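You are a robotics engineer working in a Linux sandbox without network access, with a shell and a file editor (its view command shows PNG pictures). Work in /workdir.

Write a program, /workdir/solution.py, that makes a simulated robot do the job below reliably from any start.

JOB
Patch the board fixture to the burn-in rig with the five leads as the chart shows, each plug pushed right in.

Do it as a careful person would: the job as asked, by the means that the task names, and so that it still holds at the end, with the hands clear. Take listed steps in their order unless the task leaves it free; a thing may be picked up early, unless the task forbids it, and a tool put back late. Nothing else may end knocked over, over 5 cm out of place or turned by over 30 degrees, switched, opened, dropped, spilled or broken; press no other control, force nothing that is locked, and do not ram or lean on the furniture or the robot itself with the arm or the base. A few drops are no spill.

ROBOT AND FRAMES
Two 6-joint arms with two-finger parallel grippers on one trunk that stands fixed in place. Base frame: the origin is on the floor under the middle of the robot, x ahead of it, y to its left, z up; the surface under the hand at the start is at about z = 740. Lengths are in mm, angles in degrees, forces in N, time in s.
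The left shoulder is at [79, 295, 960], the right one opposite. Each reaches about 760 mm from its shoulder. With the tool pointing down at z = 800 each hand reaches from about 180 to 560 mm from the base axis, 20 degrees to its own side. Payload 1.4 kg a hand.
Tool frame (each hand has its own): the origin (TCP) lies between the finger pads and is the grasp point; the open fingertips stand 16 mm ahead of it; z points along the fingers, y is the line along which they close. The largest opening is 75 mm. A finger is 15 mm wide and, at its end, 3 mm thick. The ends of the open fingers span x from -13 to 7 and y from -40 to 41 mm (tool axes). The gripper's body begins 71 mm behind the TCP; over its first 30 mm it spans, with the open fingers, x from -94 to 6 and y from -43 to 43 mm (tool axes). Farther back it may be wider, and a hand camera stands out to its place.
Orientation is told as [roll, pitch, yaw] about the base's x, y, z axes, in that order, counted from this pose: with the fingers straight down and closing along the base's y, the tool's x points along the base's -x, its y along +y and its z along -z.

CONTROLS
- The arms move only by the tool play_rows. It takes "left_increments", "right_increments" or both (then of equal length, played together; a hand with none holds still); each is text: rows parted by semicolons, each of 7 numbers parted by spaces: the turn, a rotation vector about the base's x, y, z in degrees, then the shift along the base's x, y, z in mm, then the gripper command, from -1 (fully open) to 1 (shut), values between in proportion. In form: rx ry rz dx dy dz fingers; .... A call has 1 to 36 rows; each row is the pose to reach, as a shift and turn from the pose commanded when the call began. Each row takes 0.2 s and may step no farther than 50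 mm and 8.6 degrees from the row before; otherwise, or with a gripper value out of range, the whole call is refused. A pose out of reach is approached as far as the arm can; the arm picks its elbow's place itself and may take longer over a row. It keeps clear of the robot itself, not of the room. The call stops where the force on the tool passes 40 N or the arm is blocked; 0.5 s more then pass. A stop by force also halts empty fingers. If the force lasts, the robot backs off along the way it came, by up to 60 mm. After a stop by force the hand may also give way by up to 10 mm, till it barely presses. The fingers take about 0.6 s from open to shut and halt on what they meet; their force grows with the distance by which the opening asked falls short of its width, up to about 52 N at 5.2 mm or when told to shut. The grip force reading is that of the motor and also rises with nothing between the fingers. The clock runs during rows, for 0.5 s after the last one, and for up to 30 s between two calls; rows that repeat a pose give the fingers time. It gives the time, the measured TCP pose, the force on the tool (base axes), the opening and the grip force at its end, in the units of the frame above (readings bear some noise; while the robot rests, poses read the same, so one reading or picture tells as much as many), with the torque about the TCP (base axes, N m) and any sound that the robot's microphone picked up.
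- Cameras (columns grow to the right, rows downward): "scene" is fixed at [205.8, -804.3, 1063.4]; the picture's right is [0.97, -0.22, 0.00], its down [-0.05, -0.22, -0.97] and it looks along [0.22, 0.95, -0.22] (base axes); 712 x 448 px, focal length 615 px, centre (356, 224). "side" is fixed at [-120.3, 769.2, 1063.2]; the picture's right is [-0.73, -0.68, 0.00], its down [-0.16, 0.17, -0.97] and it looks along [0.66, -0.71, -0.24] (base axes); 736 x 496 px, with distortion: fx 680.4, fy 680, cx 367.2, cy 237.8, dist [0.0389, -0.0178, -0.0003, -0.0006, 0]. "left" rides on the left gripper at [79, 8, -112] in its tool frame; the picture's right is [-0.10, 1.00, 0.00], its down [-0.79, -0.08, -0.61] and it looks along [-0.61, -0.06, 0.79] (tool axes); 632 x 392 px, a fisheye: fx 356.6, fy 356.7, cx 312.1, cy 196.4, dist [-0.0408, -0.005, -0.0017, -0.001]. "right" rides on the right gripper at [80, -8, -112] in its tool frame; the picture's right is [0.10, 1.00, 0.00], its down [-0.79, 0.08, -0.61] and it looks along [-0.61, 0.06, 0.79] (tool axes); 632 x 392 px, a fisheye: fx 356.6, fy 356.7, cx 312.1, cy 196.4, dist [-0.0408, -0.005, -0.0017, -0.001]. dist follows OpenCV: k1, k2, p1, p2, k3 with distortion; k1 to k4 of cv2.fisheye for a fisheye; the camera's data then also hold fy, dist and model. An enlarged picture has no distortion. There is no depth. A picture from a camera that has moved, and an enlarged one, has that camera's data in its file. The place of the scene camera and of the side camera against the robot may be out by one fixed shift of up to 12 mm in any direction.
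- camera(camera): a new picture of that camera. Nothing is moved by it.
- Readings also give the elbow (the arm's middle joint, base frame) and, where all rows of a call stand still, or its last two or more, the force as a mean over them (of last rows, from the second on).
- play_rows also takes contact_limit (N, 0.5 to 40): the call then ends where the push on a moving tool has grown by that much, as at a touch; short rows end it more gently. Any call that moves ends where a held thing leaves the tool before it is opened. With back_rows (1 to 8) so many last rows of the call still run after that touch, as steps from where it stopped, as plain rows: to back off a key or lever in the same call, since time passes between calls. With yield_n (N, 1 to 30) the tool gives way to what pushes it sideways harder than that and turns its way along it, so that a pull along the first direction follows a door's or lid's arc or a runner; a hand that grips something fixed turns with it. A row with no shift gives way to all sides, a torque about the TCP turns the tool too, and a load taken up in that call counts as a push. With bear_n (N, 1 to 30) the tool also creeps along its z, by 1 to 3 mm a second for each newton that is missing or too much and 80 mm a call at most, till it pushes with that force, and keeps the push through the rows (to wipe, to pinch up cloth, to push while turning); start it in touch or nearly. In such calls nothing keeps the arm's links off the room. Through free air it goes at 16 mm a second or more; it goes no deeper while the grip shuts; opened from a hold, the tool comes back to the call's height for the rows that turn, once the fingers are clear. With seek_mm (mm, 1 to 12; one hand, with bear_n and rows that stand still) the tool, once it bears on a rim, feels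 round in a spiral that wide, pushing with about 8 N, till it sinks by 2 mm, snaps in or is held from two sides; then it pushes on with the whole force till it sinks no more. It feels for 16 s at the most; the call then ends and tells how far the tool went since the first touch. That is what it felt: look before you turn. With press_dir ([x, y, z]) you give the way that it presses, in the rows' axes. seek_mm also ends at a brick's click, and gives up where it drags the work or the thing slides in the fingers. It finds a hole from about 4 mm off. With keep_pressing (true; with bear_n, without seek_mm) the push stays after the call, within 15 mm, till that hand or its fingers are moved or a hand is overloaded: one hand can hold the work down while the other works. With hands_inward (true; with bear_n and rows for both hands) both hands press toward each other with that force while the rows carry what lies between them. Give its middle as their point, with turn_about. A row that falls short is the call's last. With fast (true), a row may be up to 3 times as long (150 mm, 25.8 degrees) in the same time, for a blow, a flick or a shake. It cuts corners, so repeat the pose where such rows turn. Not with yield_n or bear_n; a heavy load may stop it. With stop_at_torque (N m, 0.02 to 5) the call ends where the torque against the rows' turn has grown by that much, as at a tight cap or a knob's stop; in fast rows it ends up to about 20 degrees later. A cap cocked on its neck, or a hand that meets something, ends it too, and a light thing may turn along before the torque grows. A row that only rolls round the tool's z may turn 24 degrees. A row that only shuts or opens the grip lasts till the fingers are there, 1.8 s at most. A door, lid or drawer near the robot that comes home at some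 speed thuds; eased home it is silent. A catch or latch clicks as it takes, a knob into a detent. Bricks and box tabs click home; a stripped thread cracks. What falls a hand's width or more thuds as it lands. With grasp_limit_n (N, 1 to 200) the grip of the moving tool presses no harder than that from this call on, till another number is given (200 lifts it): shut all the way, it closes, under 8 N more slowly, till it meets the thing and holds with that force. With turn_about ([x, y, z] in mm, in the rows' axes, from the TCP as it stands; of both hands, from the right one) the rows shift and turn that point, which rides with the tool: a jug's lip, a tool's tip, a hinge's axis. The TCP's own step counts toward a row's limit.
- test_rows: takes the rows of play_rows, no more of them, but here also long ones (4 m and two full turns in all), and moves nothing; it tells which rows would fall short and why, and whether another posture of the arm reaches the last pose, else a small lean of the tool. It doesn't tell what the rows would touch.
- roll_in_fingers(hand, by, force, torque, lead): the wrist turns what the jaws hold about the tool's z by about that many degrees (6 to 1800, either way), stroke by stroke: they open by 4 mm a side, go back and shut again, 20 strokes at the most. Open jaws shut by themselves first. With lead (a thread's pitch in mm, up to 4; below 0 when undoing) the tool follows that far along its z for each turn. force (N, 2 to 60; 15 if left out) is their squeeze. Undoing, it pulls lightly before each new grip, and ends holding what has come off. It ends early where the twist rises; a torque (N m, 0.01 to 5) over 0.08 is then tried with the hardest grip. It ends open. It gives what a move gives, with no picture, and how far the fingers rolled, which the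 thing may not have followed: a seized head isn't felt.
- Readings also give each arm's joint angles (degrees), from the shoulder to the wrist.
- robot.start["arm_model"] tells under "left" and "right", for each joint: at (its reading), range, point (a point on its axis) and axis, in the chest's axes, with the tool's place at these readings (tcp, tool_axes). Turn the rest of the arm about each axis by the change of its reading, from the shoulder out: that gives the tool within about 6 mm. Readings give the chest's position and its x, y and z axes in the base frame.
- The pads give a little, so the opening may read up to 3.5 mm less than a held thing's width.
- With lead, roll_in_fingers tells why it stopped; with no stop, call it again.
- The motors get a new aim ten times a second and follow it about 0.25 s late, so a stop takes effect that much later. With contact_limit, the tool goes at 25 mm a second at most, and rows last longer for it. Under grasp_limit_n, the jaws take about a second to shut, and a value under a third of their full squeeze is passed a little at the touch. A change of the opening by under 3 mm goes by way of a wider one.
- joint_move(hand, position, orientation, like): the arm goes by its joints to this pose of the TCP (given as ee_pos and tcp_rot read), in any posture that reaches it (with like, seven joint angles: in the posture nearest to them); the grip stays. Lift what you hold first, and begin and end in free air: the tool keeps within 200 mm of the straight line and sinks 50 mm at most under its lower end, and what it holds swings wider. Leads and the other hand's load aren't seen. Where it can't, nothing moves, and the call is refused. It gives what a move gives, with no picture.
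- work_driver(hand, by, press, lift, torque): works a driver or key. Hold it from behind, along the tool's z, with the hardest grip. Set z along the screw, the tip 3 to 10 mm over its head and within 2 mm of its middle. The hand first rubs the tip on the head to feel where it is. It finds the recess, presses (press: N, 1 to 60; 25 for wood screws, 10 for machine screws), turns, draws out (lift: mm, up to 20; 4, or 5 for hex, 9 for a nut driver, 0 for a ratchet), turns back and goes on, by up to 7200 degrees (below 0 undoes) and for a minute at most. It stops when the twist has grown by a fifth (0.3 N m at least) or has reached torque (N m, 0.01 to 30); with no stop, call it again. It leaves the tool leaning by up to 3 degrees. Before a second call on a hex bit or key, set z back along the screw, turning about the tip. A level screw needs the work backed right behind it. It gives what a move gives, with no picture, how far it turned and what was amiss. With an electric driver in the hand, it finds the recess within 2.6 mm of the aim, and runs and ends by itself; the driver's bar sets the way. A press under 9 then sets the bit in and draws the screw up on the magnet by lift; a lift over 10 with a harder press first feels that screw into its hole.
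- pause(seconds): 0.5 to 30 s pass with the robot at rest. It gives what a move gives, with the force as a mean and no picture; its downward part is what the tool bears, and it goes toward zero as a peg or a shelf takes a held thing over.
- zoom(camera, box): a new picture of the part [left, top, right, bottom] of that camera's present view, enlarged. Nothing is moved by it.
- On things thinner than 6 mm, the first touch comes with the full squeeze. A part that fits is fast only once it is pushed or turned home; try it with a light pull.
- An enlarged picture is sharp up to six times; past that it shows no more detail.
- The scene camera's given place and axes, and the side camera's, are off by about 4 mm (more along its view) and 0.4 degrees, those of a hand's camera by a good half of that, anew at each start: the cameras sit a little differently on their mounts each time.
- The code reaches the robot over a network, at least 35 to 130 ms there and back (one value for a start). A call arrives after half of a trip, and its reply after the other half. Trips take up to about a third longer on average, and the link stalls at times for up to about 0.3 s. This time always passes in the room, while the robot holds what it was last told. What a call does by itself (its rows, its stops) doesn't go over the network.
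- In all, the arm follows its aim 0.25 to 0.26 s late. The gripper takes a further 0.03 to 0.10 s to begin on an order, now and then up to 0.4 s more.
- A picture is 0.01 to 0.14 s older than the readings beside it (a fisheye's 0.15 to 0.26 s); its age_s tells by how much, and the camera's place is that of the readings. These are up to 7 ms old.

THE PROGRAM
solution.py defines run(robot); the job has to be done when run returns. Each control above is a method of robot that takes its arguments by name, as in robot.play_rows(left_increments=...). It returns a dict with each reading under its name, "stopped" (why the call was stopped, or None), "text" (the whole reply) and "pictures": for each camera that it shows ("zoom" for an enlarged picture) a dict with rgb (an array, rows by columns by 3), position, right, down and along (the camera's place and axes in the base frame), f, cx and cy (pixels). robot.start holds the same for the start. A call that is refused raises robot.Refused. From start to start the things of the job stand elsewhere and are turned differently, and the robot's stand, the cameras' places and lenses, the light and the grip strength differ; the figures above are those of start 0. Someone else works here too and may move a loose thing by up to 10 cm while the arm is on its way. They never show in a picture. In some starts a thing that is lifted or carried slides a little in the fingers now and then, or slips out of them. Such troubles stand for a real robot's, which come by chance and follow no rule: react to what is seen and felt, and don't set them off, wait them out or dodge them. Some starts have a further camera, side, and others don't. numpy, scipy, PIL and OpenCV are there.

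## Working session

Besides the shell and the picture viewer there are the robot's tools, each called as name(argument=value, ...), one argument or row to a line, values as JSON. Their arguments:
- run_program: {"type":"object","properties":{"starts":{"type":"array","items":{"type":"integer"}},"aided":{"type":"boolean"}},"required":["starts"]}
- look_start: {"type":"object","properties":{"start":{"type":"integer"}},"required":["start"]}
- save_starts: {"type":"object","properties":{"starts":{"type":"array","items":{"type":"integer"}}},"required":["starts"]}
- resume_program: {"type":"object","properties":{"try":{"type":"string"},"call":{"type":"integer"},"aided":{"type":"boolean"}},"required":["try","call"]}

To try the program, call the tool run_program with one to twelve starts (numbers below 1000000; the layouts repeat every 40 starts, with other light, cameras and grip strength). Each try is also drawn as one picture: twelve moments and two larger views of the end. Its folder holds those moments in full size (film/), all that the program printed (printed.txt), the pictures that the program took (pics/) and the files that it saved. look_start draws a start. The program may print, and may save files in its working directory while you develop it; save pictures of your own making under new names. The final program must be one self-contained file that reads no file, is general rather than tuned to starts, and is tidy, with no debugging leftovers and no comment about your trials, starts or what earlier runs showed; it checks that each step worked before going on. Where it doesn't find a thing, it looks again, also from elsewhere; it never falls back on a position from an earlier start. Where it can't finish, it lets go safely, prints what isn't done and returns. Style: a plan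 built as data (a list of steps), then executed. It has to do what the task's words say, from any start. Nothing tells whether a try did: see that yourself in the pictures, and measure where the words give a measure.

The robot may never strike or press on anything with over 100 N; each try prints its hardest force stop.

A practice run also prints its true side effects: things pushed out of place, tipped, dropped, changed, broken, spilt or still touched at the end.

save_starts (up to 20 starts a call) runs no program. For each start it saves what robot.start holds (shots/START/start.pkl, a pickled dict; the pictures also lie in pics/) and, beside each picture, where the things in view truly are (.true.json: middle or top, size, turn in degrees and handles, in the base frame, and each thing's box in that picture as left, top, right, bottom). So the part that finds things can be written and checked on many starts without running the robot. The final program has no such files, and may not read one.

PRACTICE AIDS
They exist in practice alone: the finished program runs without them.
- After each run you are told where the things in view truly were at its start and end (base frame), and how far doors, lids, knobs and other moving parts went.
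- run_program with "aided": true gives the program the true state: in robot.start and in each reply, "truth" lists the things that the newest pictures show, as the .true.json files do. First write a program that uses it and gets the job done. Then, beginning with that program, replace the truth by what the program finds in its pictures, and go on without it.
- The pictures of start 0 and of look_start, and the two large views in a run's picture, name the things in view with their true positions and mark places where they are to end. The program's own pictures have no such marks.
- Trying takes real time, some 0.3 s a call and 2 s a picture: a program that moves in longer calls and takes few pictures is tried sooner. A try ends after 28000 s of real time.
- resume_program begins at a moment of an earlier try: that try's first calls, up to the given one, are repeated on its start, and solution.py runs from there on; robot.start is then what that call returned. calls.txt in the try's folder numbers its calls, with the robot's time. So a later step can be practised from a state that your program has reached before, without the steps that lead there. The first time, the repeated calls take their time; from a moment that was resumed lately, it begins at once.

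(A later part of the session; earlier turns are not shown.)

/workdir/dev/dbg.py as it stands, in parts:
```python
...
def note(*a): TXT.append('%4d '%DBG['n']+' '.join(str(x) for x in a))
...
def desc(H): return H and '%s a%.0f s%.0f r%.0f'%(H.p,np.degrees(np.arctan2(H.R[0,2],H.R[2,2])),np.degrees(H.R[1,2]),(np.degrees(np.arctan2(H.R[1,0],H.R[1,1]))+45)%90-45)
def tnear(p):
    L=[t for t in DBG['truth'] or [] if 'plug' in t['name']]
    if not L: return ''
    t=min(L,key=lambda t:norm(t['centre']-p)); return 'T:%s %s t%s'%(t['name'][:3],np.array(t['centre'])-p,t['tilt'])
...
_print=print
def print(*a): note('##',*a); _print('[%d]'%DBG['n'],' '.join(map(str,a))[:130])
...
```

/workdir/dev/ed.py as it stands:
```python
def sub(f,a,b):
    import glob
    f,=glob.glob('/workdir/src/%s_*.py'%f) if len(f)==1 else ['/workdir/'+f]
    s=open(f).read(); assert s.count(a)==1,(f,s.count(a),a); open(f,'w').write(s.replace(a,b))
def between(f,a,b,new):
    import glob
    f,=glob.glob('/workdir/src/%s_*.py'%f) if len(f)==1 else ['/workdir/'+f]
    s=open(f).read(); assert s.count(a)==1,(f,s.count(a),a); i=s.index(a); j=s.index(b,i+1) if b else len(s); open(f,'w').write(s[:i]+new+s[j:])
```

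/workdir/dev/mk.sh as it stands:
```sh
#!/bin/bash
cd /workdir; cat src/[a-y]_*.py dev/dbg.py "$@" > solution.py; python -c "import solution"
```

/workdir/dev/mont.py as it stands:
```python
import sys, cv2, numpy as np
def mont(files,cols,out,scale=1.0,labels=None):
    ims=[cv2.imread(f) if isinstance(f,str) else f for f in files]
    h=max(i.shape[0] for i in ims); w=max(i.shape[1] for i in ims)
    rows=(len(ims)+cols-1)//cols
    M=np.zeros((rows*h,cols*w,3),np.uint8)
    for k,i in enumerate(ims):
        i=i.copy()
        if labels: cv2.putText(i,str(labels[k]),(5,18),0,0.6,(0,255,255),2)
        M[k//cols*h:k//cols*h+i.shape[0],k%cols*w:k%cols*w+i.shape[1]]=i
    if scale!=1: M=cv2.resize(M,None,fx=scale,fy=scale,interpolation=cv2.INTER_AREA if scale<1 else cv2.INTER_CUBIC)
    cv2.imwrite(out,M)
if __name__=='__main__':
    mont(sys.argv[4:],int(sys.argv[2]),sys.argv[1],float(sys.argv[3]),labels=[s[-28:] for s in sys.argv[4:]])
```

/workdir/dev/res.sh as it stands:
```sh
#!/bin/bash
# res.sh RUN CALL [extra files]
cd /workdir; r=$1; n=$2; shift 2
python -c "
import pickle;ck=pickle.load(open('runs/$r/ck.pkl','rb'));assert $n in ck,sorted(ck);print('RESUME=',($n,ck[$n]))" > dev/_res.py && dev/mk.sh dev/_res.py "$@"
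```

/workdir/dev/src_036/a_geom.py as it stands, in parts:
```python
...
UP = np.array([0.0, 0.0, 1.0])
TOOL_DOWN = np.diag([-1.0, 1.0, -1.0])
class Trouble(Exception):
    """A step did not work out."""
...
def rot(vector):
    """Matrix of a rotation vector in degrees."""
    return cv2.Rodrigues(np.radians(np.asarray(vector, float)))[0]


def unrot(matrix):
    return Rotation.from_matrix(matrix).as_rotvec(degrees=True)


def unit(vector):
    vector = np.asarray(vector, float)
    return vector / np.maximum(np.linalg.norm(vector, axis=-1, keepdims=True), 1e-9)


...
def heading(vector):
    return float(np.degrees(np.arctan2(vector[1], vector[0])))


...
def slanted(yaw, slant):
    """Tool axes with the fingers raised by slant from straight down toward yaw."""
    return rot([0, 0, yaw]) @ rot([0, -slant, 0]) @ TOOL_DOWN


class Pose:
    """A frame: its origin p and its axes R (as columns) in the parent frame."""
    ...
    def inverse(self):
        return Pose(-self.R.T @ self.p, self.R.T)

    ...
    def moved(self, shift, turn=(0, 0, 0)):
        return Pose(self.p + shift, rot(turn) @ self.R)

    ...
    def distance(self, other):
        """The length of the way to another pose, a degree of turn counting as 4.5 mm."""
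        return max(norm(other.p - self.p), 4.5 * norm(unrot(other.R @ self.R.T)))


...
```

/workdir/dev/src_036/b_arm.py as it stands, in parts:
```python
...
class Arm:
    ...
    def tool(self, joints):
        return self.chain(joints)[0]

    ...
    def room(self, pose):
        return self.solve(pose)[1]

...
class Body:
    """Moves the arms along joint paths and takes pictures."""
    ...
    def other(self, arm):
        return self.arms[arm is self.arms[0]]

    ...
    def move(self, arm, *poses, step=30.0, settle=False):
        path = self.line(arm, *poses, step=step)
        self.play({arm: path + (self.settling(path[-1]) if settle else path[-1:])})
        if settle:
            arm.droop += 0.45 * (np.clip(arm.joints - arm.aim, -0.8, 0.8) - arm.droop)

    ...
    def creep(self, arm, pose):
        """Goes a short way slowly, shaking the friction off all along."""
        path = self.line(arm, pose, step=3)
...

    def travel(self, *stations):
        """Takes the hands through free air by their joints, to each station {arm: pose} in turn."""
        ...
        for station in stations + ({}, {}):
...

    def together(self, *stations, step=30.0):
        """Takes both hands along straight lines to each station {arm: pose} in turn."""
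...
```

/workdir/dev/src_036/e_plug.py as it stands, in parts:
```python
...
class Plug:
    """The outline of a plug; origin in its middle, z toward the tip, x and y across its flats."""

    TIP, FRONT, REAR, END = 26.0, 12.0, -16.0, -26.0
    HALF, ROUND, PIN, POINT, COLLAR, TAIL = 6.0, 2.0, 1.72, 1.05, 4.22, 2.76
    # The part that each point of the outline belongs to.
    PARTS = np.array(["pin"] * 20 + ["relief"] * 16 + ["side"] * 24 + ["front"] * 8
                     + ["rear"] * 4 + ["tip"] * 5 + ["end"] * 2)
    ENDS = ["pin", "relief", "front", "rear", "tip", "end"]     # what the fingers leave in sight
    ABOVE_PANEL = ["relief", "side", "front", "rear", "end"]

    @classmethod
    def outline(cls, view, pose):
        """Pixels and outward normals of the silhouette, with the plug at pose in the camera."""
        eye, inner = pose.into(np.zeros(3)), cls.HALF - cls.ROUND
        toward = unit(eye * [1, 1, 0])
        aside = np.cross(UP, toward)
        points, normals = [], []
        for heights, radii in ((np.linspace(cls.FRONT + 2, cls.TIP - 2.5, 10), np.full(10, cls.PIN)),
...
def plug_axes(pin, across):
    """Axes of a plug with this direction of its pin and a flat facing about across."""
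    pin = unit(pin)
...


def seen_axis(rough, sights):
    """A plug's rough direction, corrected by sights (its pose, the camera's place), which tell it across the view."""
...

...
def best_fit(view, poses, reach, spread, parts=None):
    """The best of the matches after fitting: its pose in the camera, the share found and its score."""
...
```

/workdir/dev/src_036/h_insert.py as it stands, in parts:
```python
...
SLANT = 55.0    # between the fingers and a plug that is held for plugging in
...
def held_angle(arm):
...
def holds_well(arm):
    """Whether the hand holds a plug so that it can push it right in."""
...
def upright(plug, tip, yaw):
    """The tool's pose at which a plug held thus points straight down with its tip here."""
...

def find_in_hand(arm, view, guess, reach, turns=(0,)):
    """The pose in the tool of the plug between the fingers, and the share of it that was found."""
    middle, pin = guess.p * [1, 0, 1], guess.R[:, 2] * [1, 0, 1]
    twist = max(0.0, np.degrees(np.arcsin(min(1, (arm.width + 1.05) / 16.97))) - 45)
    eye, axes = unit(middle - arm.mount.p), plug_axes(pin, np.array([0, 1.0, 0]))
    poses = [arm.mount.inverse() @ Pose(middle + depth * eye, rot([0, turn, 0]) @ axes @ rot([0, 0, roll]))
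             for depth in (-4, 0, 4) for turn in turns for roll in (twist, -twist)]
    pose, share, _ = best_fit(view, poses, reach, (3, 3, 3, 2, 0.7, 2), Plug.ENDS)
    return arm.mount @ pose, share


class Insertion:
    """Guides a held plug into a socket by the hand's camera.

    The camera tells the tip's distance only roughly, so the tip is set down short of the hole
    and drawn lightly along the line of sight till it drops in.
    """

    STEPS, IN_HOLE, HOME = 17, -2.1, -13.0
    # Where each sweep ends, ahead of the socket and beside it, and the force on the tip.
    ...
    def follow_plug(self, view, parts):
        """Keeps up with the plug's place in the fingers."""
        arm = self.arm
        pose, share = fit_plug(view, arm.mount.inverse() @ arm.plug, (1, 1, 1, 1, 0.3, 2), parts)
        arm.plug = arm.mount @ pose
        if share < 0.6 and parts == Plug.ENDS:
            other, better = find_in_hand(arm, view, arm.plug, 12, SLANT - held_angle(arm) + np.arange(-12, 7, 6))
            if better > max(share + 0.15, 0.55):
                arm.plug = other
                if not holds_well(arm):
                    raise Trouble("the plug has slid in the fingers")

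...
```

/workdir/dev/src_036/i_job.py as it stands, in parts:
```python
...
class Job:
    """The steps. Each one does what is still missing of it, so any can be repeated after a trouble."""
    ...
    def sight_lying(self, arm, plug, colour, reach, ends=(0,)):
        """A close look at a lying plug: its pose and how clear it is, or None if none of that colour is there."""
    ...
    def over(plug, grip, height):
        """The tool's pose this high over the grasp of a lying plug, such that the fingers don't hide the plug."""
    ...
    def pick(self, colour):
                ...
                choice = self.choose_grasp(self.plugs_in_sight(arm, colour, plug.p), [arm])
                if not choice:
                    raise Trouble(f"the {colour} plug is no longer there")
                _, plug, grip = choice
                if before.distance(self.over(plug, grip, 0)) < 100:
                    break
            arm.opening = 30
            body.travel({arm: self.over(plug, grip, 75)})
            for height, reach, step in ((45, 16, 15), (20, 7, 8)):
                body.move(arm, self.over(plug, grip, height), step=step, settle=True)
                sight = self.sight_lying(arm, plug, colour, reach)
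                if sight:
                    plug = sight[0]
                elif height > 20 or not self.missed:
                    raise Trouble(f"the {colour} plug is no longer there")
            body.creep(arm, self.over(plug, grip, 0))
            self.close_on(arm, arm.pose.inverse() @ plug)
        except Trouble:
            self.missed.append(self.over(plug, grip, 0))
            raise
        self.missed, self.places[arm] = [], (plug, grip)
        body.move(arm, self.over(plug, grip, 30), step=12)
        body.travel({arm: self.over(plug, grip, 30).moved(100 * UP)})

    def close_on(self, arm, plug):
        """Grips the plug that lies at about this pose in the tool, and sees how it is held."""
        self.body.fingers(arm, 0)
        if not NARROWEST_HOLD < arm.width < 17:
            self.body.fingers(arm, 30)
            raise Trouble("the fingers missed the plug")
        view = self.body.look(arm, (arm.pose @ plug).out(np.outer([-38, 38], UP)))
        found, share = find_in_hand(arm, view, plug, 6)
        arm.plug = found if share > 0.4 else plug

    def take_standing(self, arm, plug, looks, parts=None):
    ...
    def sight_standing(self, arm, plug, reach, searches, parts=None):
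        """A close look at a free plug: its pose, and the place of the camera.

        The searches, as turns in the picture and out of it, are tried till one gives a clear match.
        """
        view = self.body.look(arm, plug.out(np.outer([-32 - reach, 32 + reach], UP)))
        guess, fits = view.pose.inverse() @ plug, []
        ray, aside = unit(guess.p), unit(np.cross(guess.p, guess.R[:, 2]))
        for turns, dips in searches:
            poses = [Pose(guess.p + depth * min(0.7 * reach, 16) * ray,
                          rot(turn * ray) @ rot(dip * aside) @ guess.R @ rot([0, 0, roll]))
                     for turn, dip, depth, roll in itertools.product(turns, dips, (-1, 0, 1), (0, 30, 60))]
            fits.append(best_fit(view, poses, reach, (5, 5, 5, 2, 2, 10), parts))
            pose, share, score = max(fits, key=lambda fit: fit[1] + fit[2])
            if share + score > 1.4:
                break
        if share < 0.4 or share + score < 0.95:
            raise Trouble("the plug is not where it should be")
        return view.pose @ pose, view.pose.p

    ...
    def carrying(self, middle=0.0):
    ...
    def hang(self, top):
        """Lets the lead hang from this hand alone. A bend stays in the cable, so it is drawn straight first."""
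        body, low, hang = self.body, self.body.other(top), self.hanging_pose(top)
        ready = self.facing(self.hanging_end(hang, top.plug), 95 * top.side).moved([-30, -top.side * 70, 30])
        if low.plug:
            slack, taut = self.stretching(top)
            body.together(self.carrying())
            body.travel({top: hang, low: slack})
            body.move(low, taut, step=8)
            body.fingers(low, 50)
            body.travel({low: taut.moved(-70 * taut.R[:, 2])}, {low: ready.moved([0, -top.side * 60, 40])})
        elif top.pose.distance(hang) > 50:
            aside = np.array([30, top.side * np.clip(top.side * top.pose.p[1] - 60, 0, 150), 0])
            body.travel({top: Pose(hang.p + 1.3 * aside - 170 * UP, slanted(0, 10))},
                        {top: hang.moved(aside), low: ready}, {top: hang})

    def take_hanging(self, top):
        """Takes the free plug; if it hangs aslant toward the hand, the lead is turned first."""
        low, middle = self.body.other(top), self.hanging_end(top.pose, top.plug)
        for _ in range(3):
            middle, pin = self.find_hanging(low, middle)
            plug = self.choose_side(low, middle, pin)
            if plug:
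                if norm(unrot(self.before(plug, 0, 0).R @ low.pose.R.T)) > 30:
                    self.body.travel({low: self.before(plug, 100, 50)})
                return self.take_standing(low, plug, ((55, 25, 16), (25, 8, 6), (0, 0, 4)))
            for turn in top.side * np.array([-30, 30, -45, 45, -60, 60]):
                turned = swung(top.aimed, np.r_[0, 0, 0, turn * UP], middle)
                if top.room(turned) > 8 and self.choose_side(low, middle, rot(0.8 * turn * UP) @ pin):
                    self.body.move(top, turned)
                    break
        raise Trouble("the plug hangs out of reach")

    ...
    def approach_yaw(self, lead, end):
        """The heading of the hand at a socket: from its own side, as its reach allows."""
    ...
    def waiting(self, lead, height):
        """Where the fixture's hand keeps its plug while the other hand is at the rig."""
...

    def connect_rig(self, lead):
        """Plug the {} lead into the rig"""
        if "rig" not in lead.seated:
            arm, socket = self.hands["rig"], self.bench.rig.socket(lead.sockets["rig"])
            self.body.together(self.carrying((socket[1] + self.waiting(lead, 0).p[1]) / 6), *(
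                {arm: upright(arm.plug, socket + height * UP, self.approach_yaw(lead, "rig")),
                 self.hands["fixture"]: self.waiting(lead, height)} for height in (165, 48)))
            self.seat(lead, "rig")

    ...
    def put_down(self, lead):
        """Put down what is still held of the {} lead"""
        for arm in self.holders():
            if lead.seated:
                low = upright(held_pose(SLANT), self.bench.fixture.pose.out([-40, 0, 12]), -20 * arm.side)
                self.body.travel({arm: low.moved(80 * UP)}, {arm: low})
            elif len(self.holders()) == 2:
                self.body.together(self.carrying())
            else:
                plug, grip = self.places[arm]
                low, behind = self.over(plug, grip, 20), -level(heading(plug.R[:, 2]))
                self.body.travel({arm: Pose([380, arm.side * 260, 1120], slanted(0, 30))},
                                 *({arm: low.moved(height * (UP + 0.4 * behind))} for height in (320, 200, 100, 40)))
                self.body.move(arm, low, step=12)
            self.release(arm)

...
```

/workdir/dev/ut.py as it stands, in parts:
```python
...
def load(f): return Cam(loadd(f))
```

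```bash
cd /workdir; python - <<'E'
import sys; sys.path.insert(0,'dev')
from ed import *
sub('e','''["relief"] * 16 + ["side"] * 24 + ["front"] * 8
''','''["relief"] * 16 + (["fore"] * 4 + ["aft"] * 8) * 2 + ["front"] * 8
''')
sub('e','''    ENDS = ["pin", "relief", "front", "rear", "tip", "end"]     # what the fingers leave in sight
    ABOVE_PANEL = ["relief", "side", "front", "rear", "end"]
''','''    # What the fingers leave in sight of their own camera and of the other hand's, and what a socket does.
    ENDS, FORE = ["pin", "relief", "front", "rear", "tip", "end"], ["pin", "tip", "front", "fore"]
    ABOVE_PANEL = ["relief", "fore", "aft", "front", "rear", "end"]
''')
between('h','def find_in_hand(','class Insertion','''def find_in_hand(arm, view, guess, reach):
    """The pose in the tool of the plug between the fingers, the share of it that was found and its score."""
    middle, axes = guess.p * [1, 0, 1], plug_axes(guess.R[:, 2] * [1, 0, 1], np.array([0, 1.0, 0]))
    twist = max(0.0, np.degrees(np.arcsin(min(1, (arm.width + 1.05) / 16.97))) - 45)
    poses = [arm.mount.inverse() @ Pose(middle + depth * unit(middle - arm.mount.p), axes @ rot(roll * UP))
             for depth in (-4, 0, 4) for roll in (twist, -twist)]
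    pose, share, score = best_fit(view, poses, reach, (3, 3, 3, 2, 0.7, 2), Plug.ENDS)
    return arm.mount @ pose, share, score


''')
sub('h','''            other, better = find_in_hand(arm, view, arm.plug, 12, SLANT - held_angle(arm) + np.arange(-12, 7, 6))
            if better > max(share + 0.15, 0.55):''','''            other, better, _ = find_in_hand(arm, view, arm.plug, 12)
            if better > max(share + 0.1, 0.5):''')
sub('i','''        found, share = find_in_hand(arm, view, plug, 6)
        arm.plug = found if share > 0.4 else plug
''','''        fits = (find_in_hand(arm, view, plug, reach) for reach in (6, 14))
        arm.plug = next((pose for pose, share, score in fits if share + score > 0.95), Pose(plug.p * [1, 0, 1], plug.R))
''')
sub('i','''        if share < 0.4 or share + score < 0.95:
''','''        if share + score < 0.95 + reach / 150:
''')
between('i','''            for height, reach, step in ((45, 16, 15), (20, 7, 8)):''','''            body.creep(''','''            plug = self.descend(arm, plug, grip, colour)
''')
sub('i','''    def close_on(self, arm, plug):''','''    def descend(self, arm, plug, grip, colour):
        """Brings the fingers just over a lying plug, following it if it is shifted meanwhile. Gives its pose."""
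        for _ in range(3):
            self.body.move(arm, self.over(plug, grip, 45), step=15, settle=True)
            sight = self.sight_lying(arm, plug, colour, 22)
            if not sight:
                raise Trouble(f"the {colour} plug is no longer there")
            plug = sight[0]
            self.body.move(arm, self.over(plug, grip, 20), step=8, settle=True)
            sight = self.sight_lying(arm, plug, colour, 7)
            if sight:
                return sight[0]
        return plug

    def close_on(self, arm, plug):''')
between('i','''        elif top.pose.distance(hang) > 50:''','''    def take_hanging''','''        else:
            # The free plug trails along in front of the fixture and comes down from above the seated leads.
            aside = np.clip(top.side * top.pose.p[1] - 60, 0, 150)
            if top.pose.p[2] < 1030:
                body.travel({top: Pose([310 + aside / 2, top.side * (110 + 1.3 * aside), 1030], slanted(0, 10))})
            body.travel({top: hang.moved([aside / 5, top.side * max(aside, 100), 50]), low: ready})
            body.move(top, hang, step=15)

''')
sub('i','''    def connect_rig(self, lead):
        """Plug the {} lead into the rig"""
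        if "rig" not in lead.seated:
            arm, socket = self.hands["rig"], self.bench.rig.socket(lead.sockets["rig"])
            self.body.together(self.carrying((socket[1] + self.waiting(lead, 0).p[1]) / 6), *(
                {arm: upright(arm.plug, socket + height * UP, self.approach_yaw(lead, "rig")),
                 self.hands["fixture"]: self.waiting(lead, height)} for height in (165, 48)))
''','''    def check_grip(self, arm):
        """Has the other hand look from the side how the plug leans in the fingers, which their own camera can't tell."""
        plug = arm.pose @ arm.plug
        with contextlib.suppress(Trouble):
            sight = self.sight_standing(self.body.other(arm), plug, 16, [(range(-20, 21, 4), (0,))], Plug.FORE)
            pin = arm.pose.R.T @ seen_axis(plug.R[:, 2], [sight])
            turn = heading(pin[::-2]) - held_angle(arm)
            if abs(turn) > 4:
                arm.plug = Pose(arm.plug.p, rot([0, turn, 0]) @ arm.plug.R)
        if not holds_well(arm):
            raise Trouble("the plug has turned in the fingers")

    def connect_rig(self, lead):
        """Plug the {} lead into the rig"""
        if "rig" not in lead.seated:
            arm, socket = self.hands["rig"], self.bench.rig.socket(lead.sockets["rig"])
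            self.body.together(self.carrying((socket[1] + self.waiting(lead, 0).p[1]) / 6))
            for holder in self.arms:
                self.check_grip(holder)
            self.body.together(*({arm: upright(arm.plug, socket + height * UP, self.approach_yaw(lead, "rig")),
                                  self.hands["fixture"]: self.waiting(lead, height)} for height in (165, 48)))
''')
sub('i','''                self.body.travel({arm: Pose([380, arm.side * 260, 1120], slanted(0, 30))},
                                 *({arm: low.moved(height * (UP + 0.4 * behind))} for height in (320, 200, 100, 40)))
''','''                stations = [low.moved(height * (UP + 0.4 * behind)) for height in (320, 200, 100, 40)]
                self.body.travel({arm: Pose([330, arm.side * 200, 1120], slanted(0, 30))},
                                 *({arm: pose} for pose in stations if arm.room(pose) > 0))
''')
E
cat >> dev/dbg.py <<'E'
_cg=Job.check_grip
def _cg2(j,a):
    old=DBG['tag']; DBG['tag']='side'; before=desc(a.plug); _sa=seen_axis; got=[]
    def sa(*x): r=_sa(*x); got.append(heading((a.pose.R.T@r)[::-2])); return r
    globals()['seen_axis']=sa
    try: _cg(j,a)
    finally: globals()['seen_axis']=_sa; DBG['tag']=old; note(' side',a.name,before,'seen',np.array(got),DBG['fit'],'pin',np.degrees((a.pose@a.plug).R[:2,2]),tnear((a.pose@a.plug).p))
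Job.check_grip=_cg2
E
cat > dev/halt_ins.py <<'E'
def _h(j,l,e): raise Halt
Job.seat=_h
E
dev/res.sh 036_start3 193 dev/halt_ins.py
```

```text
(no output)
```

resume_program(
  try="036_start3",
  call=193,
  aided=true,
)

```text
start 3: the program ran to its end; ended at 2008 s after 564 calls; force stops 0; side effects: patch black lead a is still touched; patch black lead b is still touched; patch black lead is still touched; picture: runs/037_start3/film.png
truly, at the start (base frame, mm): red lead middle [370.0, -271.0, 743.0]; red plug middle [424.0, -182.0, 746.0], turned -58.0 degrees; red plug middle [382.0, -168.0, 746.0], turned -51.0 degrees; black lead middle [664.0, 386.0, 743.0]; black plug middle [715.0, 296.0, 746.0], turned -76.0 degrees; black plug middle [673.0, 282.0, 746.0], turned -67.0 degrees; yellow lead middle [429.0, 406.0, 745.0]; yellow plug middle [408.0, 304.0, 746.0], turned -115.0 degrees; yellow plug middle [368.0, 323.0, 746.0], turned -115.0 degrees; blue lead middle [432.0, 387.0, 744.0]; blue plug middle [498.0, 308.0, 746.0], turned -175.0 degrees; blue plug middle [459.0, 288.0, 746.0], turned 165.0 degrees; white lead middle [585.0, -255.0, 743.0]; white plug middle [556.0, -155.0, 746.0], turned -30.0 degrees; white plug middle [517.0, -176.0, 746.0], turned -26.0 degrees
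truly, at the end (base frame, mm): red lead middle [369.0, -270.0, 743.0]; red plug middle [424.0, -182.0, 746.0], turned -123.0 degrees; red plug middle [382.0, -168.0, 746.0], turned -11.0 degrees; black lead middle [510.0, 35.0, 917.0]; black plug middle [410.0, 48.0, 853.0], turned -159.0 degrees; black plug middle [558.0, 105.0, 877.0], turned 136.0 degrees; yellow lead middle [466.0, 71.0, 791.0]; yellow plug middle [434.0, 117.0, 778.0], turned 141.0 degrees; yellow plug middle [398.0, 136.0, 788.0], turned 100.0 degrees; blue lead middle [401.0, -164.0, 759.0]; blue plug middle [346.0, -128.0, 757.0], turned 136.0 degrees; blue plug middle [384.0, -97.0, 747.0], turned -53.0 degrees; white lead middle [497.0, -10.0, 802.0]; white plug middle [453.0, 30.0, 784.0], turned -29.0 degrees; white plug middle [555.0, -38.0, 808.0], turned -46.0 degrees; patch chart middle [766.0, -32.0, 873.0], turned -93.0 degrees
t hand out of reach, approached as far as the arm can
[283] Take the plugs of the yellow lead in both hands: right hand out of reach, approached as far as the arm can
[328] Take the plugs of the yellow lead in both hands: right hand out of reach, approached as far as the arm can
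[341] Take the plugs of the yellow lead in both hands: right hand out of reach, approached as far as the arm can
[360] Take the plugs of the yellow lead in both hands: right hand out of reach, approached as far as the arm can
[379] Take the plugs of the yellow lead in both hands: right hand out of reach, approached as far as the arm can
[423] Take the plugs of the yellow lead in both hands: right hand out of reach, approached as far as the arm can
[442] Take the plugs of the yellow lead in both hands: right hand out of reach, approached as far as the arm can
[458] Take the plugs of the yellow lead in both hands: right hand out of reach, approached as far as the arm can
[476] Take the plugs of the yellow lead in both hands: the hanging plug was not found
[539] Take the plugs of the blue lead in both hands: the fingers missed the plug
[543] Take the plugs of the blue lead in both hands: left hand out of reach, approached as far as the arm can
[545] Take the plugs of the blue lead in both hands: left hand out of reach, approached as far as the arm can
[547] Take the plugs of the blue lead in both hands: left hand out of reach, approached as far as the arm can
[596] Take the plugs of the blue lead in both hands: the fingers missed the plug
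[614] Take the plugs of the blue lead in both hands: the fingers missed the plug
[618] Take the plugs of the blue lead in both hands: left hand out of reach, approached as far as the arm can
[620] Take the plugs of the blue lead in both hands: left hand out of reach, approached as far as the arm can
[642] Pick up the blue lead: the right hand cannot reach [ 528. -169.  779.]
[683] Take the plugs of the blue lead in both hands: the plug is not where it should be
[687] Take the plugs of the blue lead in both hands: left hand out of reach, approached as far as the arm can
[689] Take the plugs of the blue lead in both hands: left hand out of reach, approached as far as the arm can
[691] Put down what is still held of the blue lead: right hand out of reach, approached as far as the arm can
[693] Put down what is still held of the blue lead: right hand out of reach, approached as far as the arm can
[713] Pick up the black lead: the fingers missed the plug
```

```bash
cd /workdir; awk '$1<=345' runs/037_start3/notes.txt | cut -c1-230 | grep -v lying | head -90
```

```text
 193 SURVEY
 193 fix [461.5  75.1 771.5] 0.9 [7, 5]
 193 chart [('white', 0, 1), ('yellow', 2, 3), ('blue', 3, 0), ('black', 4, 2), ('red', 6, 4)] [666.2 -11.5 740.5] -2
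 194   STOP None [('left hand out of reach, approached as far as the arm can', 'row 7 (row 7: the arm would meet the other arm; short by 4.0 mm and 1.0 degrees)')]
 194 ## Put down what is still held of the white lead: left hand out of reach, approached as far as the arm can
 194 RECOVER
 195   STOP stopped in row 1 (left hand): the arm was blocked (arm near the other arm); the commanded pose is now the measured one []
 196   STOP None [('left hand out of reach, approached as far as the arm can', 'row 1 (row 1: the arm would meet the other arm; short by 13.0 mm and 3.0 degrees)')]
 196 ## Put down what is still held of the white lead: left hand out of reach, approached as far as the arm can
 196 RECOVER
 197   STOP stopped in row 1 (left hand): the arm was blocked (arm near the other arm); the commanded pose is now the measured one []
 199   STOP None [('heard', 'thud')]
 202   STOP None [('heard', 'thud')]
 205 FETCH yellow
 209  grasp left [432.7 205.4 754.1] (55.0, 0)
 212 ## Pick up the yellow lead: the yellow plug is no longer there
 212 RECOVER
 217 FETCH yellow
 221  grasp left [374.6  81.  779.2] (55.0, 8)
 225  grasp left [371.8  79.8 777.2] (55.0, 8)
 233  held left 10.9 [ 4.  -0.9 28.2] a57 s-1 r0 from [-3.5  5.2 29.9] a55 s1 r-9 sh0.49 sc0.75
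 235 SHARE yellow
 235 HANG
 250  standing 40 [363.4  70.4 890.7] [ 1.1  1.5 13. ] tilt [ 9.  29.7] sh0.91 sc0.65 T:yel [-9.4 -4.4 -1.7] t31
 253  standing 40 [357.1  78.  883.1] [-5.2  9.1  5.3] tilt [ 9.5 26.8] sh0.76 sc0.59 T:yel [ -3.1 -12.    5.9] t31
 254   STOP None [('right hand out of reach, approached as far as the arm can', "row 29 (row 29: the arm would meet the robot's body; short by 8.0 mm and 3.0 degrees)")]
 254 ## Take the plugs of the yellow lead in both hands: right hand out of reach, approached as far as the arm can
 254 RECOVER
 255   STOP None [('right hand out of reach, approached as far as the arm can', "row 1 (row 1: the arm would meet the robot's body; short by 11.0 mm and 0.0 degrees)")]
 255 FETCH yellow
 255 SHARE yellow
 255 HANG
 260  standing 40 [359.1  76.7 886.7] [-5.7 17.9  3.9] tilt [10.1 24.5] sh0.72 sc0.57 T:yel [ -3.1 -20.7   7.3] t31
 266  standing 40 [368.2  73.5 888.4] [ 3.4 14.7  5.6] tilt [ 6.6 20.9] sh0.81 sc0.55 T:yel [-12.2 -17.5   5.6] t31
 267   STOP None [('right hand out of reach, approached as far as the arm can', "row 14 (row 14: the arm would meet the robot's body; short by 10.0 mm and 5.0 degrees)")]
 267 ## Take the plugs of the yellow lead in both hands: right hand out of reach, approached as far as the arm can
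 267 RECOVER
 268   STOP None [('right hand out of reach, approached as far as the arm can', "row 1 (row 1: the arm would meet the robot's body; short by 11.0 mm and 0.0 degrees)")]
 268 FETCH yellow
 268 SHARE yellow
 268 HANG
 279  standing 40 [366.9  75.7 887.8] [ 2.1 13.8  6. ] tilt [ 6.4 20.5] sh0.73 sc0.56 T:yel [-11.9 -15.7   5.2] t31
 282  standing 40 [365.5  63.9 894.1] [ 0.8  2.  12.3] tilt [ 8.6 29.4] sh0.90 sc0.68 T:yel [-10.5  -3.9  -1.1] t31
 283   STOP None [('right hand out of reach, approached as far as the arm can', "row 4 (row 4: the arm would meet the robot's body; short by 7.0 mm and 3.0 degrees)")]
 283 ## Take the plugs of the yellow lead in both hands: right hand out of reach, approached as far as the arm can
 283 RECOVER
 294 FETCH yellow
 298  grasp left [375.4  96.6 776.7] (55.0, 8)
 302  grasp left [372.8  96.5 772.4] (55.0, 8)
 310  held left 10.9 [-0.7  0.3 20.1] a55 s1 r-0 from [-1.3  2.2 21.1] a55 s0 r-8 sh0.75 sc0.69
 312 SHARE yellow
 312 HANG
 321  standing 40 [350.   90.2 890.1] [-8.3 28.1  4. ] tilt [ 9.  21.1] sh0.75 sc0.57 T:yel [-15.  -15.2   2.9] t30
 327  standing 40 [348.8  79.8 897.1] [-9.4 17.6 11. ] tilt [25.6 32.8] sh0.66 sc0.60 T:yel [-13.8  -6.8  -3.1] t30
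 328   STOP None [('right hand out of reach, approached as far as the arm can', "row 4 (row 4: the arm would meet the robot's body; short by 3.0 mm and 2.0 degrees)")]
 328 ## Take the plugs of the yellow lead in both hands: right hand out of reach, approached as far as the arm can
 328 RECOVER
 332 FETCH yellow
 332 SHARE yellow
 332 HANG
 337  standing 40 [340.6  71.8 891.8] [-16.4  10.9   2.1] tilt [13.5 24.8] sh0.73 sc0.54 T:yel [-6.6  3.2  3.2] t30
 340  standing 40 [347.9  87.7 893.6] [-9.1 26.8  3.9] tilt [ 8.9 20.6] sh0.70 sc0.59 T:yel [-14.9 -14.7   2.4] t30
 341   STOP None [('right hand out of reach, approached as far as the arm can', "row 8 (row 8: the arm would meet the robot's body; short by 3.0 mm and 1.0 degrees)")]
 341 ## Take the plugs of the yellow lead in both hands: right hand out of reach, approached as far as the arm can
 341 RECOVER
 345 FETCH yellow
 345 SHARE yellow
 345 HANG
```

```bash
cd /workdir; awk '$1>=440' runs/037_start3/notes.txt | cut -c1-210 | grep -v 'lying\|FETCH\|SHARE\|RECOVER' | sed 's/left hand out of reach, approached as far as the arm can/L-OOR/g; s/right hand out of reach, approached as far as the arm can/R-OOR/g; s/Take the plugs of the/share/' | head -120
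```

```text
 441  standing 40 [368.6  95.1 887.9] [-6.9 39.1  8.4] tilt [-17.4  30.7] sh0.62 sc0.66 T:yel [-35.6 -25.1   6.1] t38
 442   STOP None [('R-OOR', "row 5 (row 5: the arm would meet the robot's body; short by 4.0 mm and 4.0 degrees)")]
 442 ## share yellow lead in both hands: R-OOR
 446 HANG
 454  standing 40 [342.9  76.2 894. ] [-31.5  21.4  16.5] tilt [ 4.7 46.5] sh0.71 sc0.61 T:yel [-10.9  -7.2  -2. ] t38
 457  standing 40 [340.3  78.4 887.4] [-34.1  23.6   9.8] tilt [-2.4 39.5] sh0.68 sc0.54 T:yel [-8.3 -9.4  4.6] t38
 458   STOP None [('R-OOR', "row 12 (row 12: the arm would meet the robot's body; short by 10.0 mm and 6.0 degrees)")]
 458 ## share yellow lead in both hands: R-OOR
 459   STOP None [('R-OOR', "row 1 (row 1: the arm would meet the robot's body; short by 11.0 mm and 0.0 degrees)")]
 459 HANG
 467  standing 40 [346.2  85.1 886.2] [-26.4  32.8  10.7] tilt [-8.6 31.4] sh0.68 sc0.60 T:yel [-16.2 -19.1   3.8] t38
 476 ## share yellow lead in both hands: the hanging plug was not found
 488  grasp left [461.4 254.  740.1] (-90, 0)
 491  grasp left [445.1 266.  740.8] (-90, 0)
 499  held left 10.6 [-2.6  0.4 22.3] a-91 s-0 r-1 from [-1.7  3.5 22.4] a-90 s0 r0 sh0.65 sc0.49
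 501 HANG
 507  standing 40 [359.7 185.8 876. ] [-12.8  14.9  -1.9] tilt [-0.4  0.2] sh0.81 sc0.83 T:blu [-4.7 -8.8  2. ] t1
 510  standing 40 [360.6 176.5 879.4] [-11.9   5.6   1.5] tilt [-0.1  0.9] sh0.89 sc0.80 T:blu [-7.6 -5.5 -1.4] t2
 510  take yaw 55 tilt 1 az 132
 512  standing 16 [360.3 175.  878.6] [-0.8 -2.8  0.2] tilt [-1.  -0.1] sh0.95 sc0.82 T:blu [-7.3 -5.  -0.6] t2
 514  standing 6 [358.8 174.  878.7] [-1.6 -1.   0. ] tilt [-0.8  0.1] sh0.94 sc0.76 T:blu [-6.8 -5.  -0.7] t2
 516  standing 4 [359.4 173.8 878.8] [ 0.7 -0.3  0.2] tilt [-0.8 -0. ] sh0.81 sc0.77 T:blu [-7.4 -4.8 -0.8] t2
 518  held right 11.2 [-0.5  0.  14.8] a55 s-1 r1 from [-0.7 -0.9 15.3] a55 s-0 r0 sh0.95 sc0.70
 518 HANG
 527  standing 40 [351.5 -53.7 887.3] [-2.4  2.9  0.4] tilt [2.6 0.6] sh0.85 sc0.66 T:blu [-7.5  1.7  3.7] t19
 530  standing 40 [355.3 -51.2 890.5] [1.4 5.4 3.6] tilt [-0.7 24.7] sh0.91 sc0.80 T:blu [-11.3  -0.8   0.5] t19
 531  take yaw -24 tilt 18 az 75
 533  standing 16 [354.8 -47.7 893.3] [2.2 0.5 3.2] tilt [ 4.5 17.5] sh0.97 sc0.77 T:blu [-10.8  -4.3  -2.3] t19
 535  standing 6 [353.2 -48.3 893.2] [-1.6 -0.6 -0.1] tilt [ 4.3 17.8] sh0.95 sc0.86 T:blu [-9.2 -3.7 -2.2] t19
 537  standing 4 [360.  -50.5 895.2] [ 6.8 -2.1  2. ] tilt [ 5.1 16.4] sh0.96 sc0.74 T:blu [-10.   -4.5  -2.2] t18
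 539 ## share blue lead in both hands: the fingers missed the plug
 542   STOP None [('L-OOR', 'row 2 (row 2: the arm would meet the other arm; short by 33.0 mm and 3.0 degrees)')]
 542 HANG
 543   STOP None [('L-OOR', 'row 1 (row 1: the arm would meet the other arm; short by 18.0 mm and 7.0 degrees)')]
 543 ## share blue lead in both hands: L-OOR
 544   STOP None [('L-OOR', 'row 1 (row 1: the arm would meet the other arm; short by 3.0 mm and 0.0 degrees)')]
 544 HANG
 545   STOP None [('L-OOR', 'row 1 (row 1: the arm would meet the other arm; short by 17.0 mm and 7.0 degrees)')]
 545 ## share blue lead in both hands: L-OOR
 546   STOP None [('L-OOR', 'row 1 (row 1: the arm would meet the other arm; short by 32.0 mm and 3.0 degrees)')]
 546 HANG
 547   STOP None [('L-OOR', 'row 1 (row 1: the arm would meet the other arm; short by 16.0 mm and 7.0 degrees)')]
 547 ## share blue lead in both hands: L-OOR
 561  grasp right [ 506.8 -131.9  729.8] (75, 0)
 564  grasp right [ 598.1 -232.6  738.9] (55.0, 0)
 567  grasp right [ 594.8 -235.4  728.5] (75, 0)
 577  held right 11.2 [-4.5  0.3 13.7] a74 s-0 r1 from [-0.1 -3.2 12.3] a75 s-1 r0 sh0.80 sc0.61
 579 HANG
 585  standing 40 [377.1 -72.2 897.8] [ 15.6 -22.8  11.5] tilt [10.2 -3.5] sh0.87 sc0.59 T:blu [-9.1  3.2  3.2] t19
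 588  standing 40 [378.1 -64.5 902.2] [ 16.6 -15.2  15.9] tilt [ 3.6 23.4] sh0.96 sc0.60 T:blu [-10.1  -4.5  -1.2] t19
 588  take yaw -47 tilt 18 az 53
 590  standing 16 [380.2 -63.7 902.6] [2.6 0.5 1.9] tilt [10.6 14.5] sh0.95 sc0.79 T:blu [-12.2  -5.3  -1.6] t19
 592  standing 6 [378.6 -64.4 903.1] [-1.6 -0.6  0.5] tilt [11.  14.2] sh0.95 sc0.81 T:blu [-10.6  -4.6  -2.1] t19
 594  standing 4 [382.2 -65.3 905.3] [ 3.6 -0.9  2.2] tilt [11.1 14.2] sh0.75 sc0.71 T:blu [-8.2 -7.7 -2.3] t19
 596 ## share blue lead in both hands: the fingers missed the plug
 598   STOP None [('L-OOR', 'row 3 (row 3: the arm would meet the other arm; short by 19.0 mm and 0.0 degrees)')]
 598 HANG
 603  standing 40 [375.1 -71.5 895.7] [ 13.2 -23.9  11.1] tilt [10.1 -3.5] sh0.89 sc0.55 T:blu [-9.1  2.5  3.3] t20
 606  standing 40 [375.3 -63.3 899.6] [ 13.4 -15.7  15. ] tilt [ 5.1 24. ] sh0.85 sc0.65 T:blu [-9.3 -5.7 -0.6] t20
 606  take yaw -40 tilt 20 az 56
 608  standing 16 [378.  -63.7 901. ] [2.4 0.3 2.7] tilt [10.6 16.5] sh0.90 sc0.72 T:blu [-12.   -5.3  -2. ] t20
 610  standing 6 [377.3 -63.4 901.2] [-0.7  0.3  0.3] tilt [10.7 16.6] sh0.94 sc0.82 T:blu [-11.3  -5.6  -2.2] t20
 612  standing 4 [381.5 -63.3 904.2] [4.1 0.1 3. ] tilt [10.9 16.9] sh0.92 sc0.79 T:blu [-10.5  -5.7  -3.2] t21
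 614 ## share blue lead in both hands: the fingers missed the plug
 617   STOP None [('L-OOR', 'row 2 (row 2: the arm would meet the other arm; short by 30.0 mm and 3.0 degrees)')]
 617 HANG
 618   STOP None [('L-OOR', 'row 1 (row 1: the arm would meet the other arm; short by 17.0 mm and 6.0 degrees)')]
 618 ## share blue lead in both hands: L-OOR
 619   STOP None [('L-OOR', 'row 1 (row 1: the arm would meet the other arm; short by 30.0 mm and 3.0 degrees)')]
 619 HANG
 620   STOP None [('L-OOR', 'row 1 (row 1: the arm would meet the other arm; short by 17.0 mm and 6.0 degrees)')]
 620 ## share blue lead in both hands: L-OOR
 635  grasp right [ 533.1 -181.1  741.1] (90, 0)
 639  grasp right [ 532.9 -177.3  727.9] (55.0, 8)
 642 ## Pick up the blue lead: the right hand cannot reach [ 528. -169.  779.]
 653  grasp right [ 473.2 -150.6  727.7] (90, 0)
 657  grasp right [ 473.  -148.5  730.9] (75, 0)
 665  held right 10.9 [ 5.8  0.  16.5] a76 s-0 r-2 from [ 4.5 -0.6 19.7] a77 s-0 r0 sh0.45 sc0.59
 667 HANG
 673  standing 40 [374.4 -77.  887.4] [  9.3 -21.9   6. ] tilt [-5.4 -1.9] sh0.77 sc0.72 T:blu [-8.4 11.   4.6] t35
 676  standing 40 [382.8 -70.3 890.9] [ 17.7 -15.1   9.5] tilt [15.2  9.2] sh0.86 sc0.63 T:blu [-16.8   4.3   1.1] t35
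 677  take yaw -8 tilt 32 az 96
 679  standing 16 [377.8 -63.7 895.3] [ 1.7 -0.3  4.1] tilt [-3.1 33.7] sh0.87 sc0.65 T:blu [-11.8  -2.3  -3.3] t35
 681  standing 6 [377.7 -63.6 895.4] [-0.   0.1  0.1] tilt [-3.1 33.7] sh0.89 sc0.72 T:blu [-11.7  -2.4  -3.4] t35
 683 ## share blue lead in both hands: the plug is not where it should be
 686   STOP None [('L-OOR', 'row 1 (row 1: the arm would meet the other arm; short by 16.0 mm and 2.0 degrees)')]
 686 HANG
 687   STOP None [('L-OOR', 'row 1 (row 1: the arm would meet the other arm; short by 14.0 mm and 4.0 degrees)')]
 687 ## share blue lead in both hands: L-OOR
 688   STOP None [('L-OOR', 'row 1 (row 1: the arm would meet the other arm; short by 25.0 mm and 3.0 degrees)')]
 688 HANG
 689   STOP None [('L-OOR', 'row 1 (row 1: the arm would meet the other arm; short by 14.0 mm and 4.0 degrees)')]
 689 ## share blue lead in both hands: L-OOR
 690   STOP None [('L-OOR', 'row 1 (row 1: the arm would meet the other arm; short by 26.0 mm and 3.0 degrees)')]
 691   STOP None [('R-OOR', 'row 7 (row 7: the arm would meet the other arm; short by 6.0 mm and 4.0 degrees)')]
 691 ## Put down what is still held of the blue lead: R-OOR
 692   STOP None [('L-OOR', 'row 1 (row 1: the arm would meet the other arm; short by 26.0 mm and 3.0 degrees)')]
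 693   STOP None [('R-OOR', 'row 1 (row 1: the arm would meet the other arm; short by 12.0 mm and 7.0 degrees)')]
 693 ## Put down what is still held of the blue lead: R-OOR
 694   STOP None [('L-OOR', 'row 1 (row 1: the arm would meet the other arm; short by 27.0 mm and 3.0 degrees)')]
 696   STOP None [('heard', 'thud')]
 701  grasp left [680.1 293.1 746.9] (75, 16)
 705  grasp left [677.8 294.1 738.8] (55.0, 16)
 713 ## Pick up the black lead: the fingers missed the plug
 722  grasp left [670.7 287.  746.3] (55.0, 16)
 726  grasp left [671.2 289.2 734.2] (55.0, 16)
 734  held left 10.9 [-3.9  0.3 18. ] a55 s1 r0 from [-5.   5.6 19.7] a55 s0 r-17 sh0.65 sc0.71
 736 HANG
 742  standing 40 [355.6  67.9 878.6] [-1.8 12.7 -8.4] tilt [ 1.4 -0.3] sh0.94 sc0.72 T:bla [ -3.6 -15.9   6.4] t3
 745  standing 40 [360.9  57.2 884.8] [ 3.5  1.9 -2.2] tilt [0.3 1.4] sh0.94 sc0.66 T:bla [-9.9 -7.2  1.2] t3
 745  take yaw 55 tilt 2 az 65
 747  standing 16 [360.2  55.4 885.6] [2.1 1.  2. ] tilt [1.  2.4] sh0.90 sc0.77 T:bla [-9.2 -5.4  0.4] t2
 749  standing 6 [357.7  54.3 886. ] [-2.5 -1.1  0.3] tilt [1.4 2.9] sh0.89 sc0.83 T:bla [-6.7 -4.3  0. ] t2
 751  standing 4 [357.3  54.5 885.8] [-0.4  0.3 -0.2] tilt [1.4 3. ] sh0.92 sc0.80 T:bla [-6.3 -4.5  0.2] t2
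 753  held right 11.2 [ 2.9 -0.  12.9] a56 s-1 r2 from [ 2.8  1.7 13.2] a56 s0 r-0 sh0.95 sc0.75
 753 CONNECT_RIG black
 755  standing 16 [ 378.1  113.1 1014.4] [ 1.7  1.5 -9. ] tilt [-1.7  2.1] sh0.90 sc0.87 T:bla [-9.1 -8.1 10.6] t2
 755  side left [-3.9  0.3 18. ] a55 s1 r0 seen [55.2] sh0.90 sc0.87 pin [-0.8  2.9] T:bla [-7.4 -6.5  1.7] t2
 756  standing 16 [ 368.1  -57.5 1015.1] [2.7 0.3 0.7] tilt [-1.1 -2. ] sh0.95 sc0.83 T:bla [-13.1  -1.5   0.9] t2
 756  side right [ 2.9 -0.  12.9] a56 s-1 r2 seen [56.8] sh0.95 sc0.83 pin [-0.3 -1.1] T:bla [-10.4  -1.1   1.6] t2
```

```bash
cd /workdir/dev; python - <<'E'
from ld import *
st,log=pickle.load(open('../runs/037_start3/log.pkl','rb'))
print([e[1] for e in log if e[0]=='pic' and 520<e[1]<545])
for n,e in enumerate(log,194):
    if (531<=n<=547 or 252<=n<=255) and e[0]=='move':
        r=e[2]; print(n,*[np.round(r[h+k]) for h in('left','right') for k in('_ee_pos','_tcp_rot','_elbow')],r['left_width'],np.round(r['left_ft_force']))
E
python v2.py 037_start3 533,535,537,590,592,594,755,756 4 330
```

```text
[527, 530, 533, 535, 537]
252 [ 343.  106. 1199.] [ 60.   5. -87.] [  71.  280. 1224.] [388. -58. 935.] [  4. -52. 101.] [ 181. -252. 1200.] 10.9 [ 1.  2. -2.]
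254 [ 343.  105. 1199.] [ 60.   5. -87.] [  71.  280. 1224.] [289.   0. 852.] [ 15. -67.  27.] [ 103. -234. 1217.] 10.9 [-0.  1. -1.]
255 [ 343.  105. 1199.] [ 60.   5. -87.] [  71.  280. 1224.] [289.   1. 854.] [ 17. -68.  26.] [ 103. -234. 1217.] 10.9 [ 0.  1. -1.]
531 [238. -20. 954.] [ 30. -47. -52.] [  69.  258. 1223.] [ 348. -113. 1200.] [-61.   2.  82.] [  74. -276. 1224.] 29.7 [ 0.  4. -1.]
532 [282. -33. 930.] [ 32. -47. -52.] [  83.  230. 1218.] [ 348. -113. 1200.] [-61.   2.  82.] [  74. -276. 1224.] 29.7 [ 1.  1. -1.]
534 [311. -40. 916.] [ 32. -47. -52.] [  95.  215. 1214.] [ 348. -113. 1200.] [-61.   2.  82.] [  74. -276. 1224.] 29.7 [-0.  1.  0.]
536 [334. -49. 906.] [ 32. -46. -52.] [ 107.  199. 1208.] [ 348. -113. 1200.] [-61.   2.  82.] [  74. -276. 1224.] 29.7 [-1.  1. -0.]
538 [334. -49. 906.] [ 32. -46. -52.] [ 107.  199. 1208.] [ 348. -113. 1201.] [-61.   2.  82.] [  74. -276. 1224.] 0.0 [-0.  1. -0.]
539 [334. -49. 906.] [ 32. -46. -52.] [ 107.  199. 1208.] [ 348. -113. 1201.] [-61.   2.  82.] [  74. -276. 1224.] 30.0 [-1.  0. -1.]
540 [300. -48. 928.] [ 31. -46. -52.] [  91.  216. 1215.] [ 348. -113. 1201.] [-61.   2.  82.] [  74. -276. 1224.] 30.0 [ 2. -3. -0.]
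541 [ 250.  -32. 1014.] [ 32. -45. -53.] [  72.  248. 1222.] [ 348. -113. 1201.] [-61.   2.  82.] [  74. -276. 1224.] 30.0 [ 0. -1. -2.]
542 [ 284.    2. 1026.] [ 31. -43. -47.] [  74.  263. 1223.] [ 348. -113. 1201.] [-61.   2.  82.] [  74. -276. 1224.] 30.0 [-0. -1. -1.]
543 [ 283.    3. 1025.] [ 31. -43. -48.] [  74.  263. 1223.] [ 349. -115. 1201.] [-61.   3.  82.] [  74. -276. 1224.] 30.0 [ 0. -1.  0.]
544 [ 299.   28. 1027.] [ 30. -40. -45.] [  73.  272. 1224.] [ 352. -115. 1203.] [-62.   2.  82.] [  75. -276. 1224.] 30.0 [ 1. -3.  1.]
545 [ 300.   31. 1028.] [ 30. -40. -46.] [  73.  274. 1224.] [ 352. -120. 1206.] [-62.   2.  82.] [  73. -278. 1224.] 30.0 [-0. -3.  1.]
546 [ 300.   31. 1028.] [ 30. -40. -45.] [  73.  274. 1224.] [ 352. -121. 1206.] [-62.   3.  82.] [  73. -278. 1224.] 30.0 [ 0. -2.  1.]
547 [ 300.   32. 1028.] [ 30. -40. -45.] [  73.  274. 1224.] [ 354. -128. 1209.] [-62.   3.  82.] [  72. -281. 1224.] 30.0 [ 0. -3.  1.]
```

View /workdir/pics/m.png

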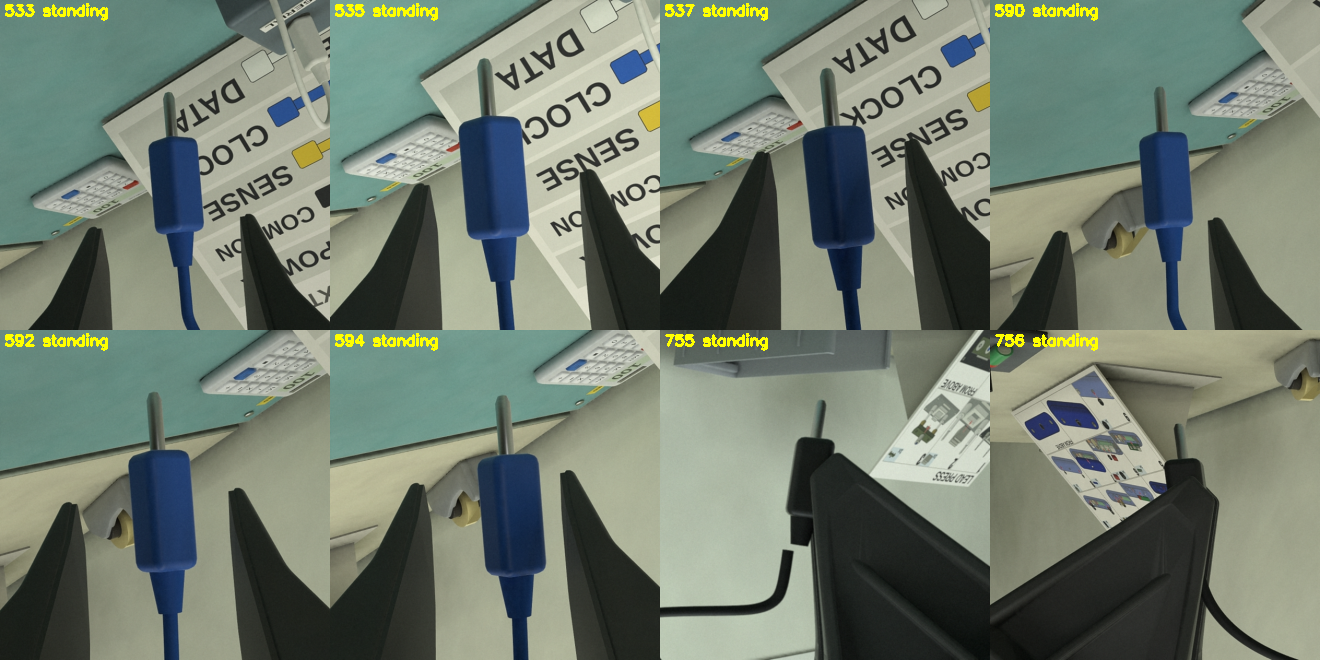

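```bash
cd /workdir; cat > dev/x7.py <<'E'
def run(robot):
    b=Body(robot); L,R=b.arms
    def P(p,r): return Pose(p,Rotation.from_euler('xyz',r,degrees=True).as_matrix()@TOOL_DOWN)
    b.travel({L:Pose([230,370,1030],slanted(0,30)),R:Pose([230,-370,1030],slanted(0,30))})
    b.travel({R:P([348,-113,1201],[-61,2,82]),L:Pose([330,200,950],slanted(-60,55))})
    def test(*poses):
        base=L.tool(L.aim); rows=[' '.join('%.2f'%n for n in (*unrot(t.R@base.R.T),*(t.p-base.p),0)) for t in poses]
        return robot.test_rows(left_increments=';'.join(rows))
    r=test(P([334,-49,906],[32,-46,-52]),P([250,-32,1014],[32,-45,-53]),P([300,31,1028],[30,-40,-45])); _print({k:v for k,v in r.items() if k!='pictures'})
    for z in (950,990,1030,1070):
        for x in (250,300,350):
            o=[]
            for y in (-40,0,40,80,120):
                t=test(P([x,y,900],[30,-40,-45]),P([x,y,z],[30,-40,-45]))['text']; o.append('A' if 'other arm' in t else 'B' if 'body' in t else 'J' if 'joint' in t and 'short' in t else '.')
            _print(z,x,''.join(o))
    for yaw in (-20,0,20,40):
      for sl in (55,70):
        o=[]
        for x in (260,280,300,320,340,360):
            t=test(Pose([400,0,900],slanted(yaw,sl)),Pose([x,0,900],slanted(yaw,sl)))['text']; o.append('A' if 'other arm' in t else 'B' if 'body' in t else 'J' if 'joint' in t and 'short' in t else '.')
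        _print('yaw',yaw,sl,''.join(o))
E
dev/mk.sh dev/x7.py
```

```text
(no output)
```

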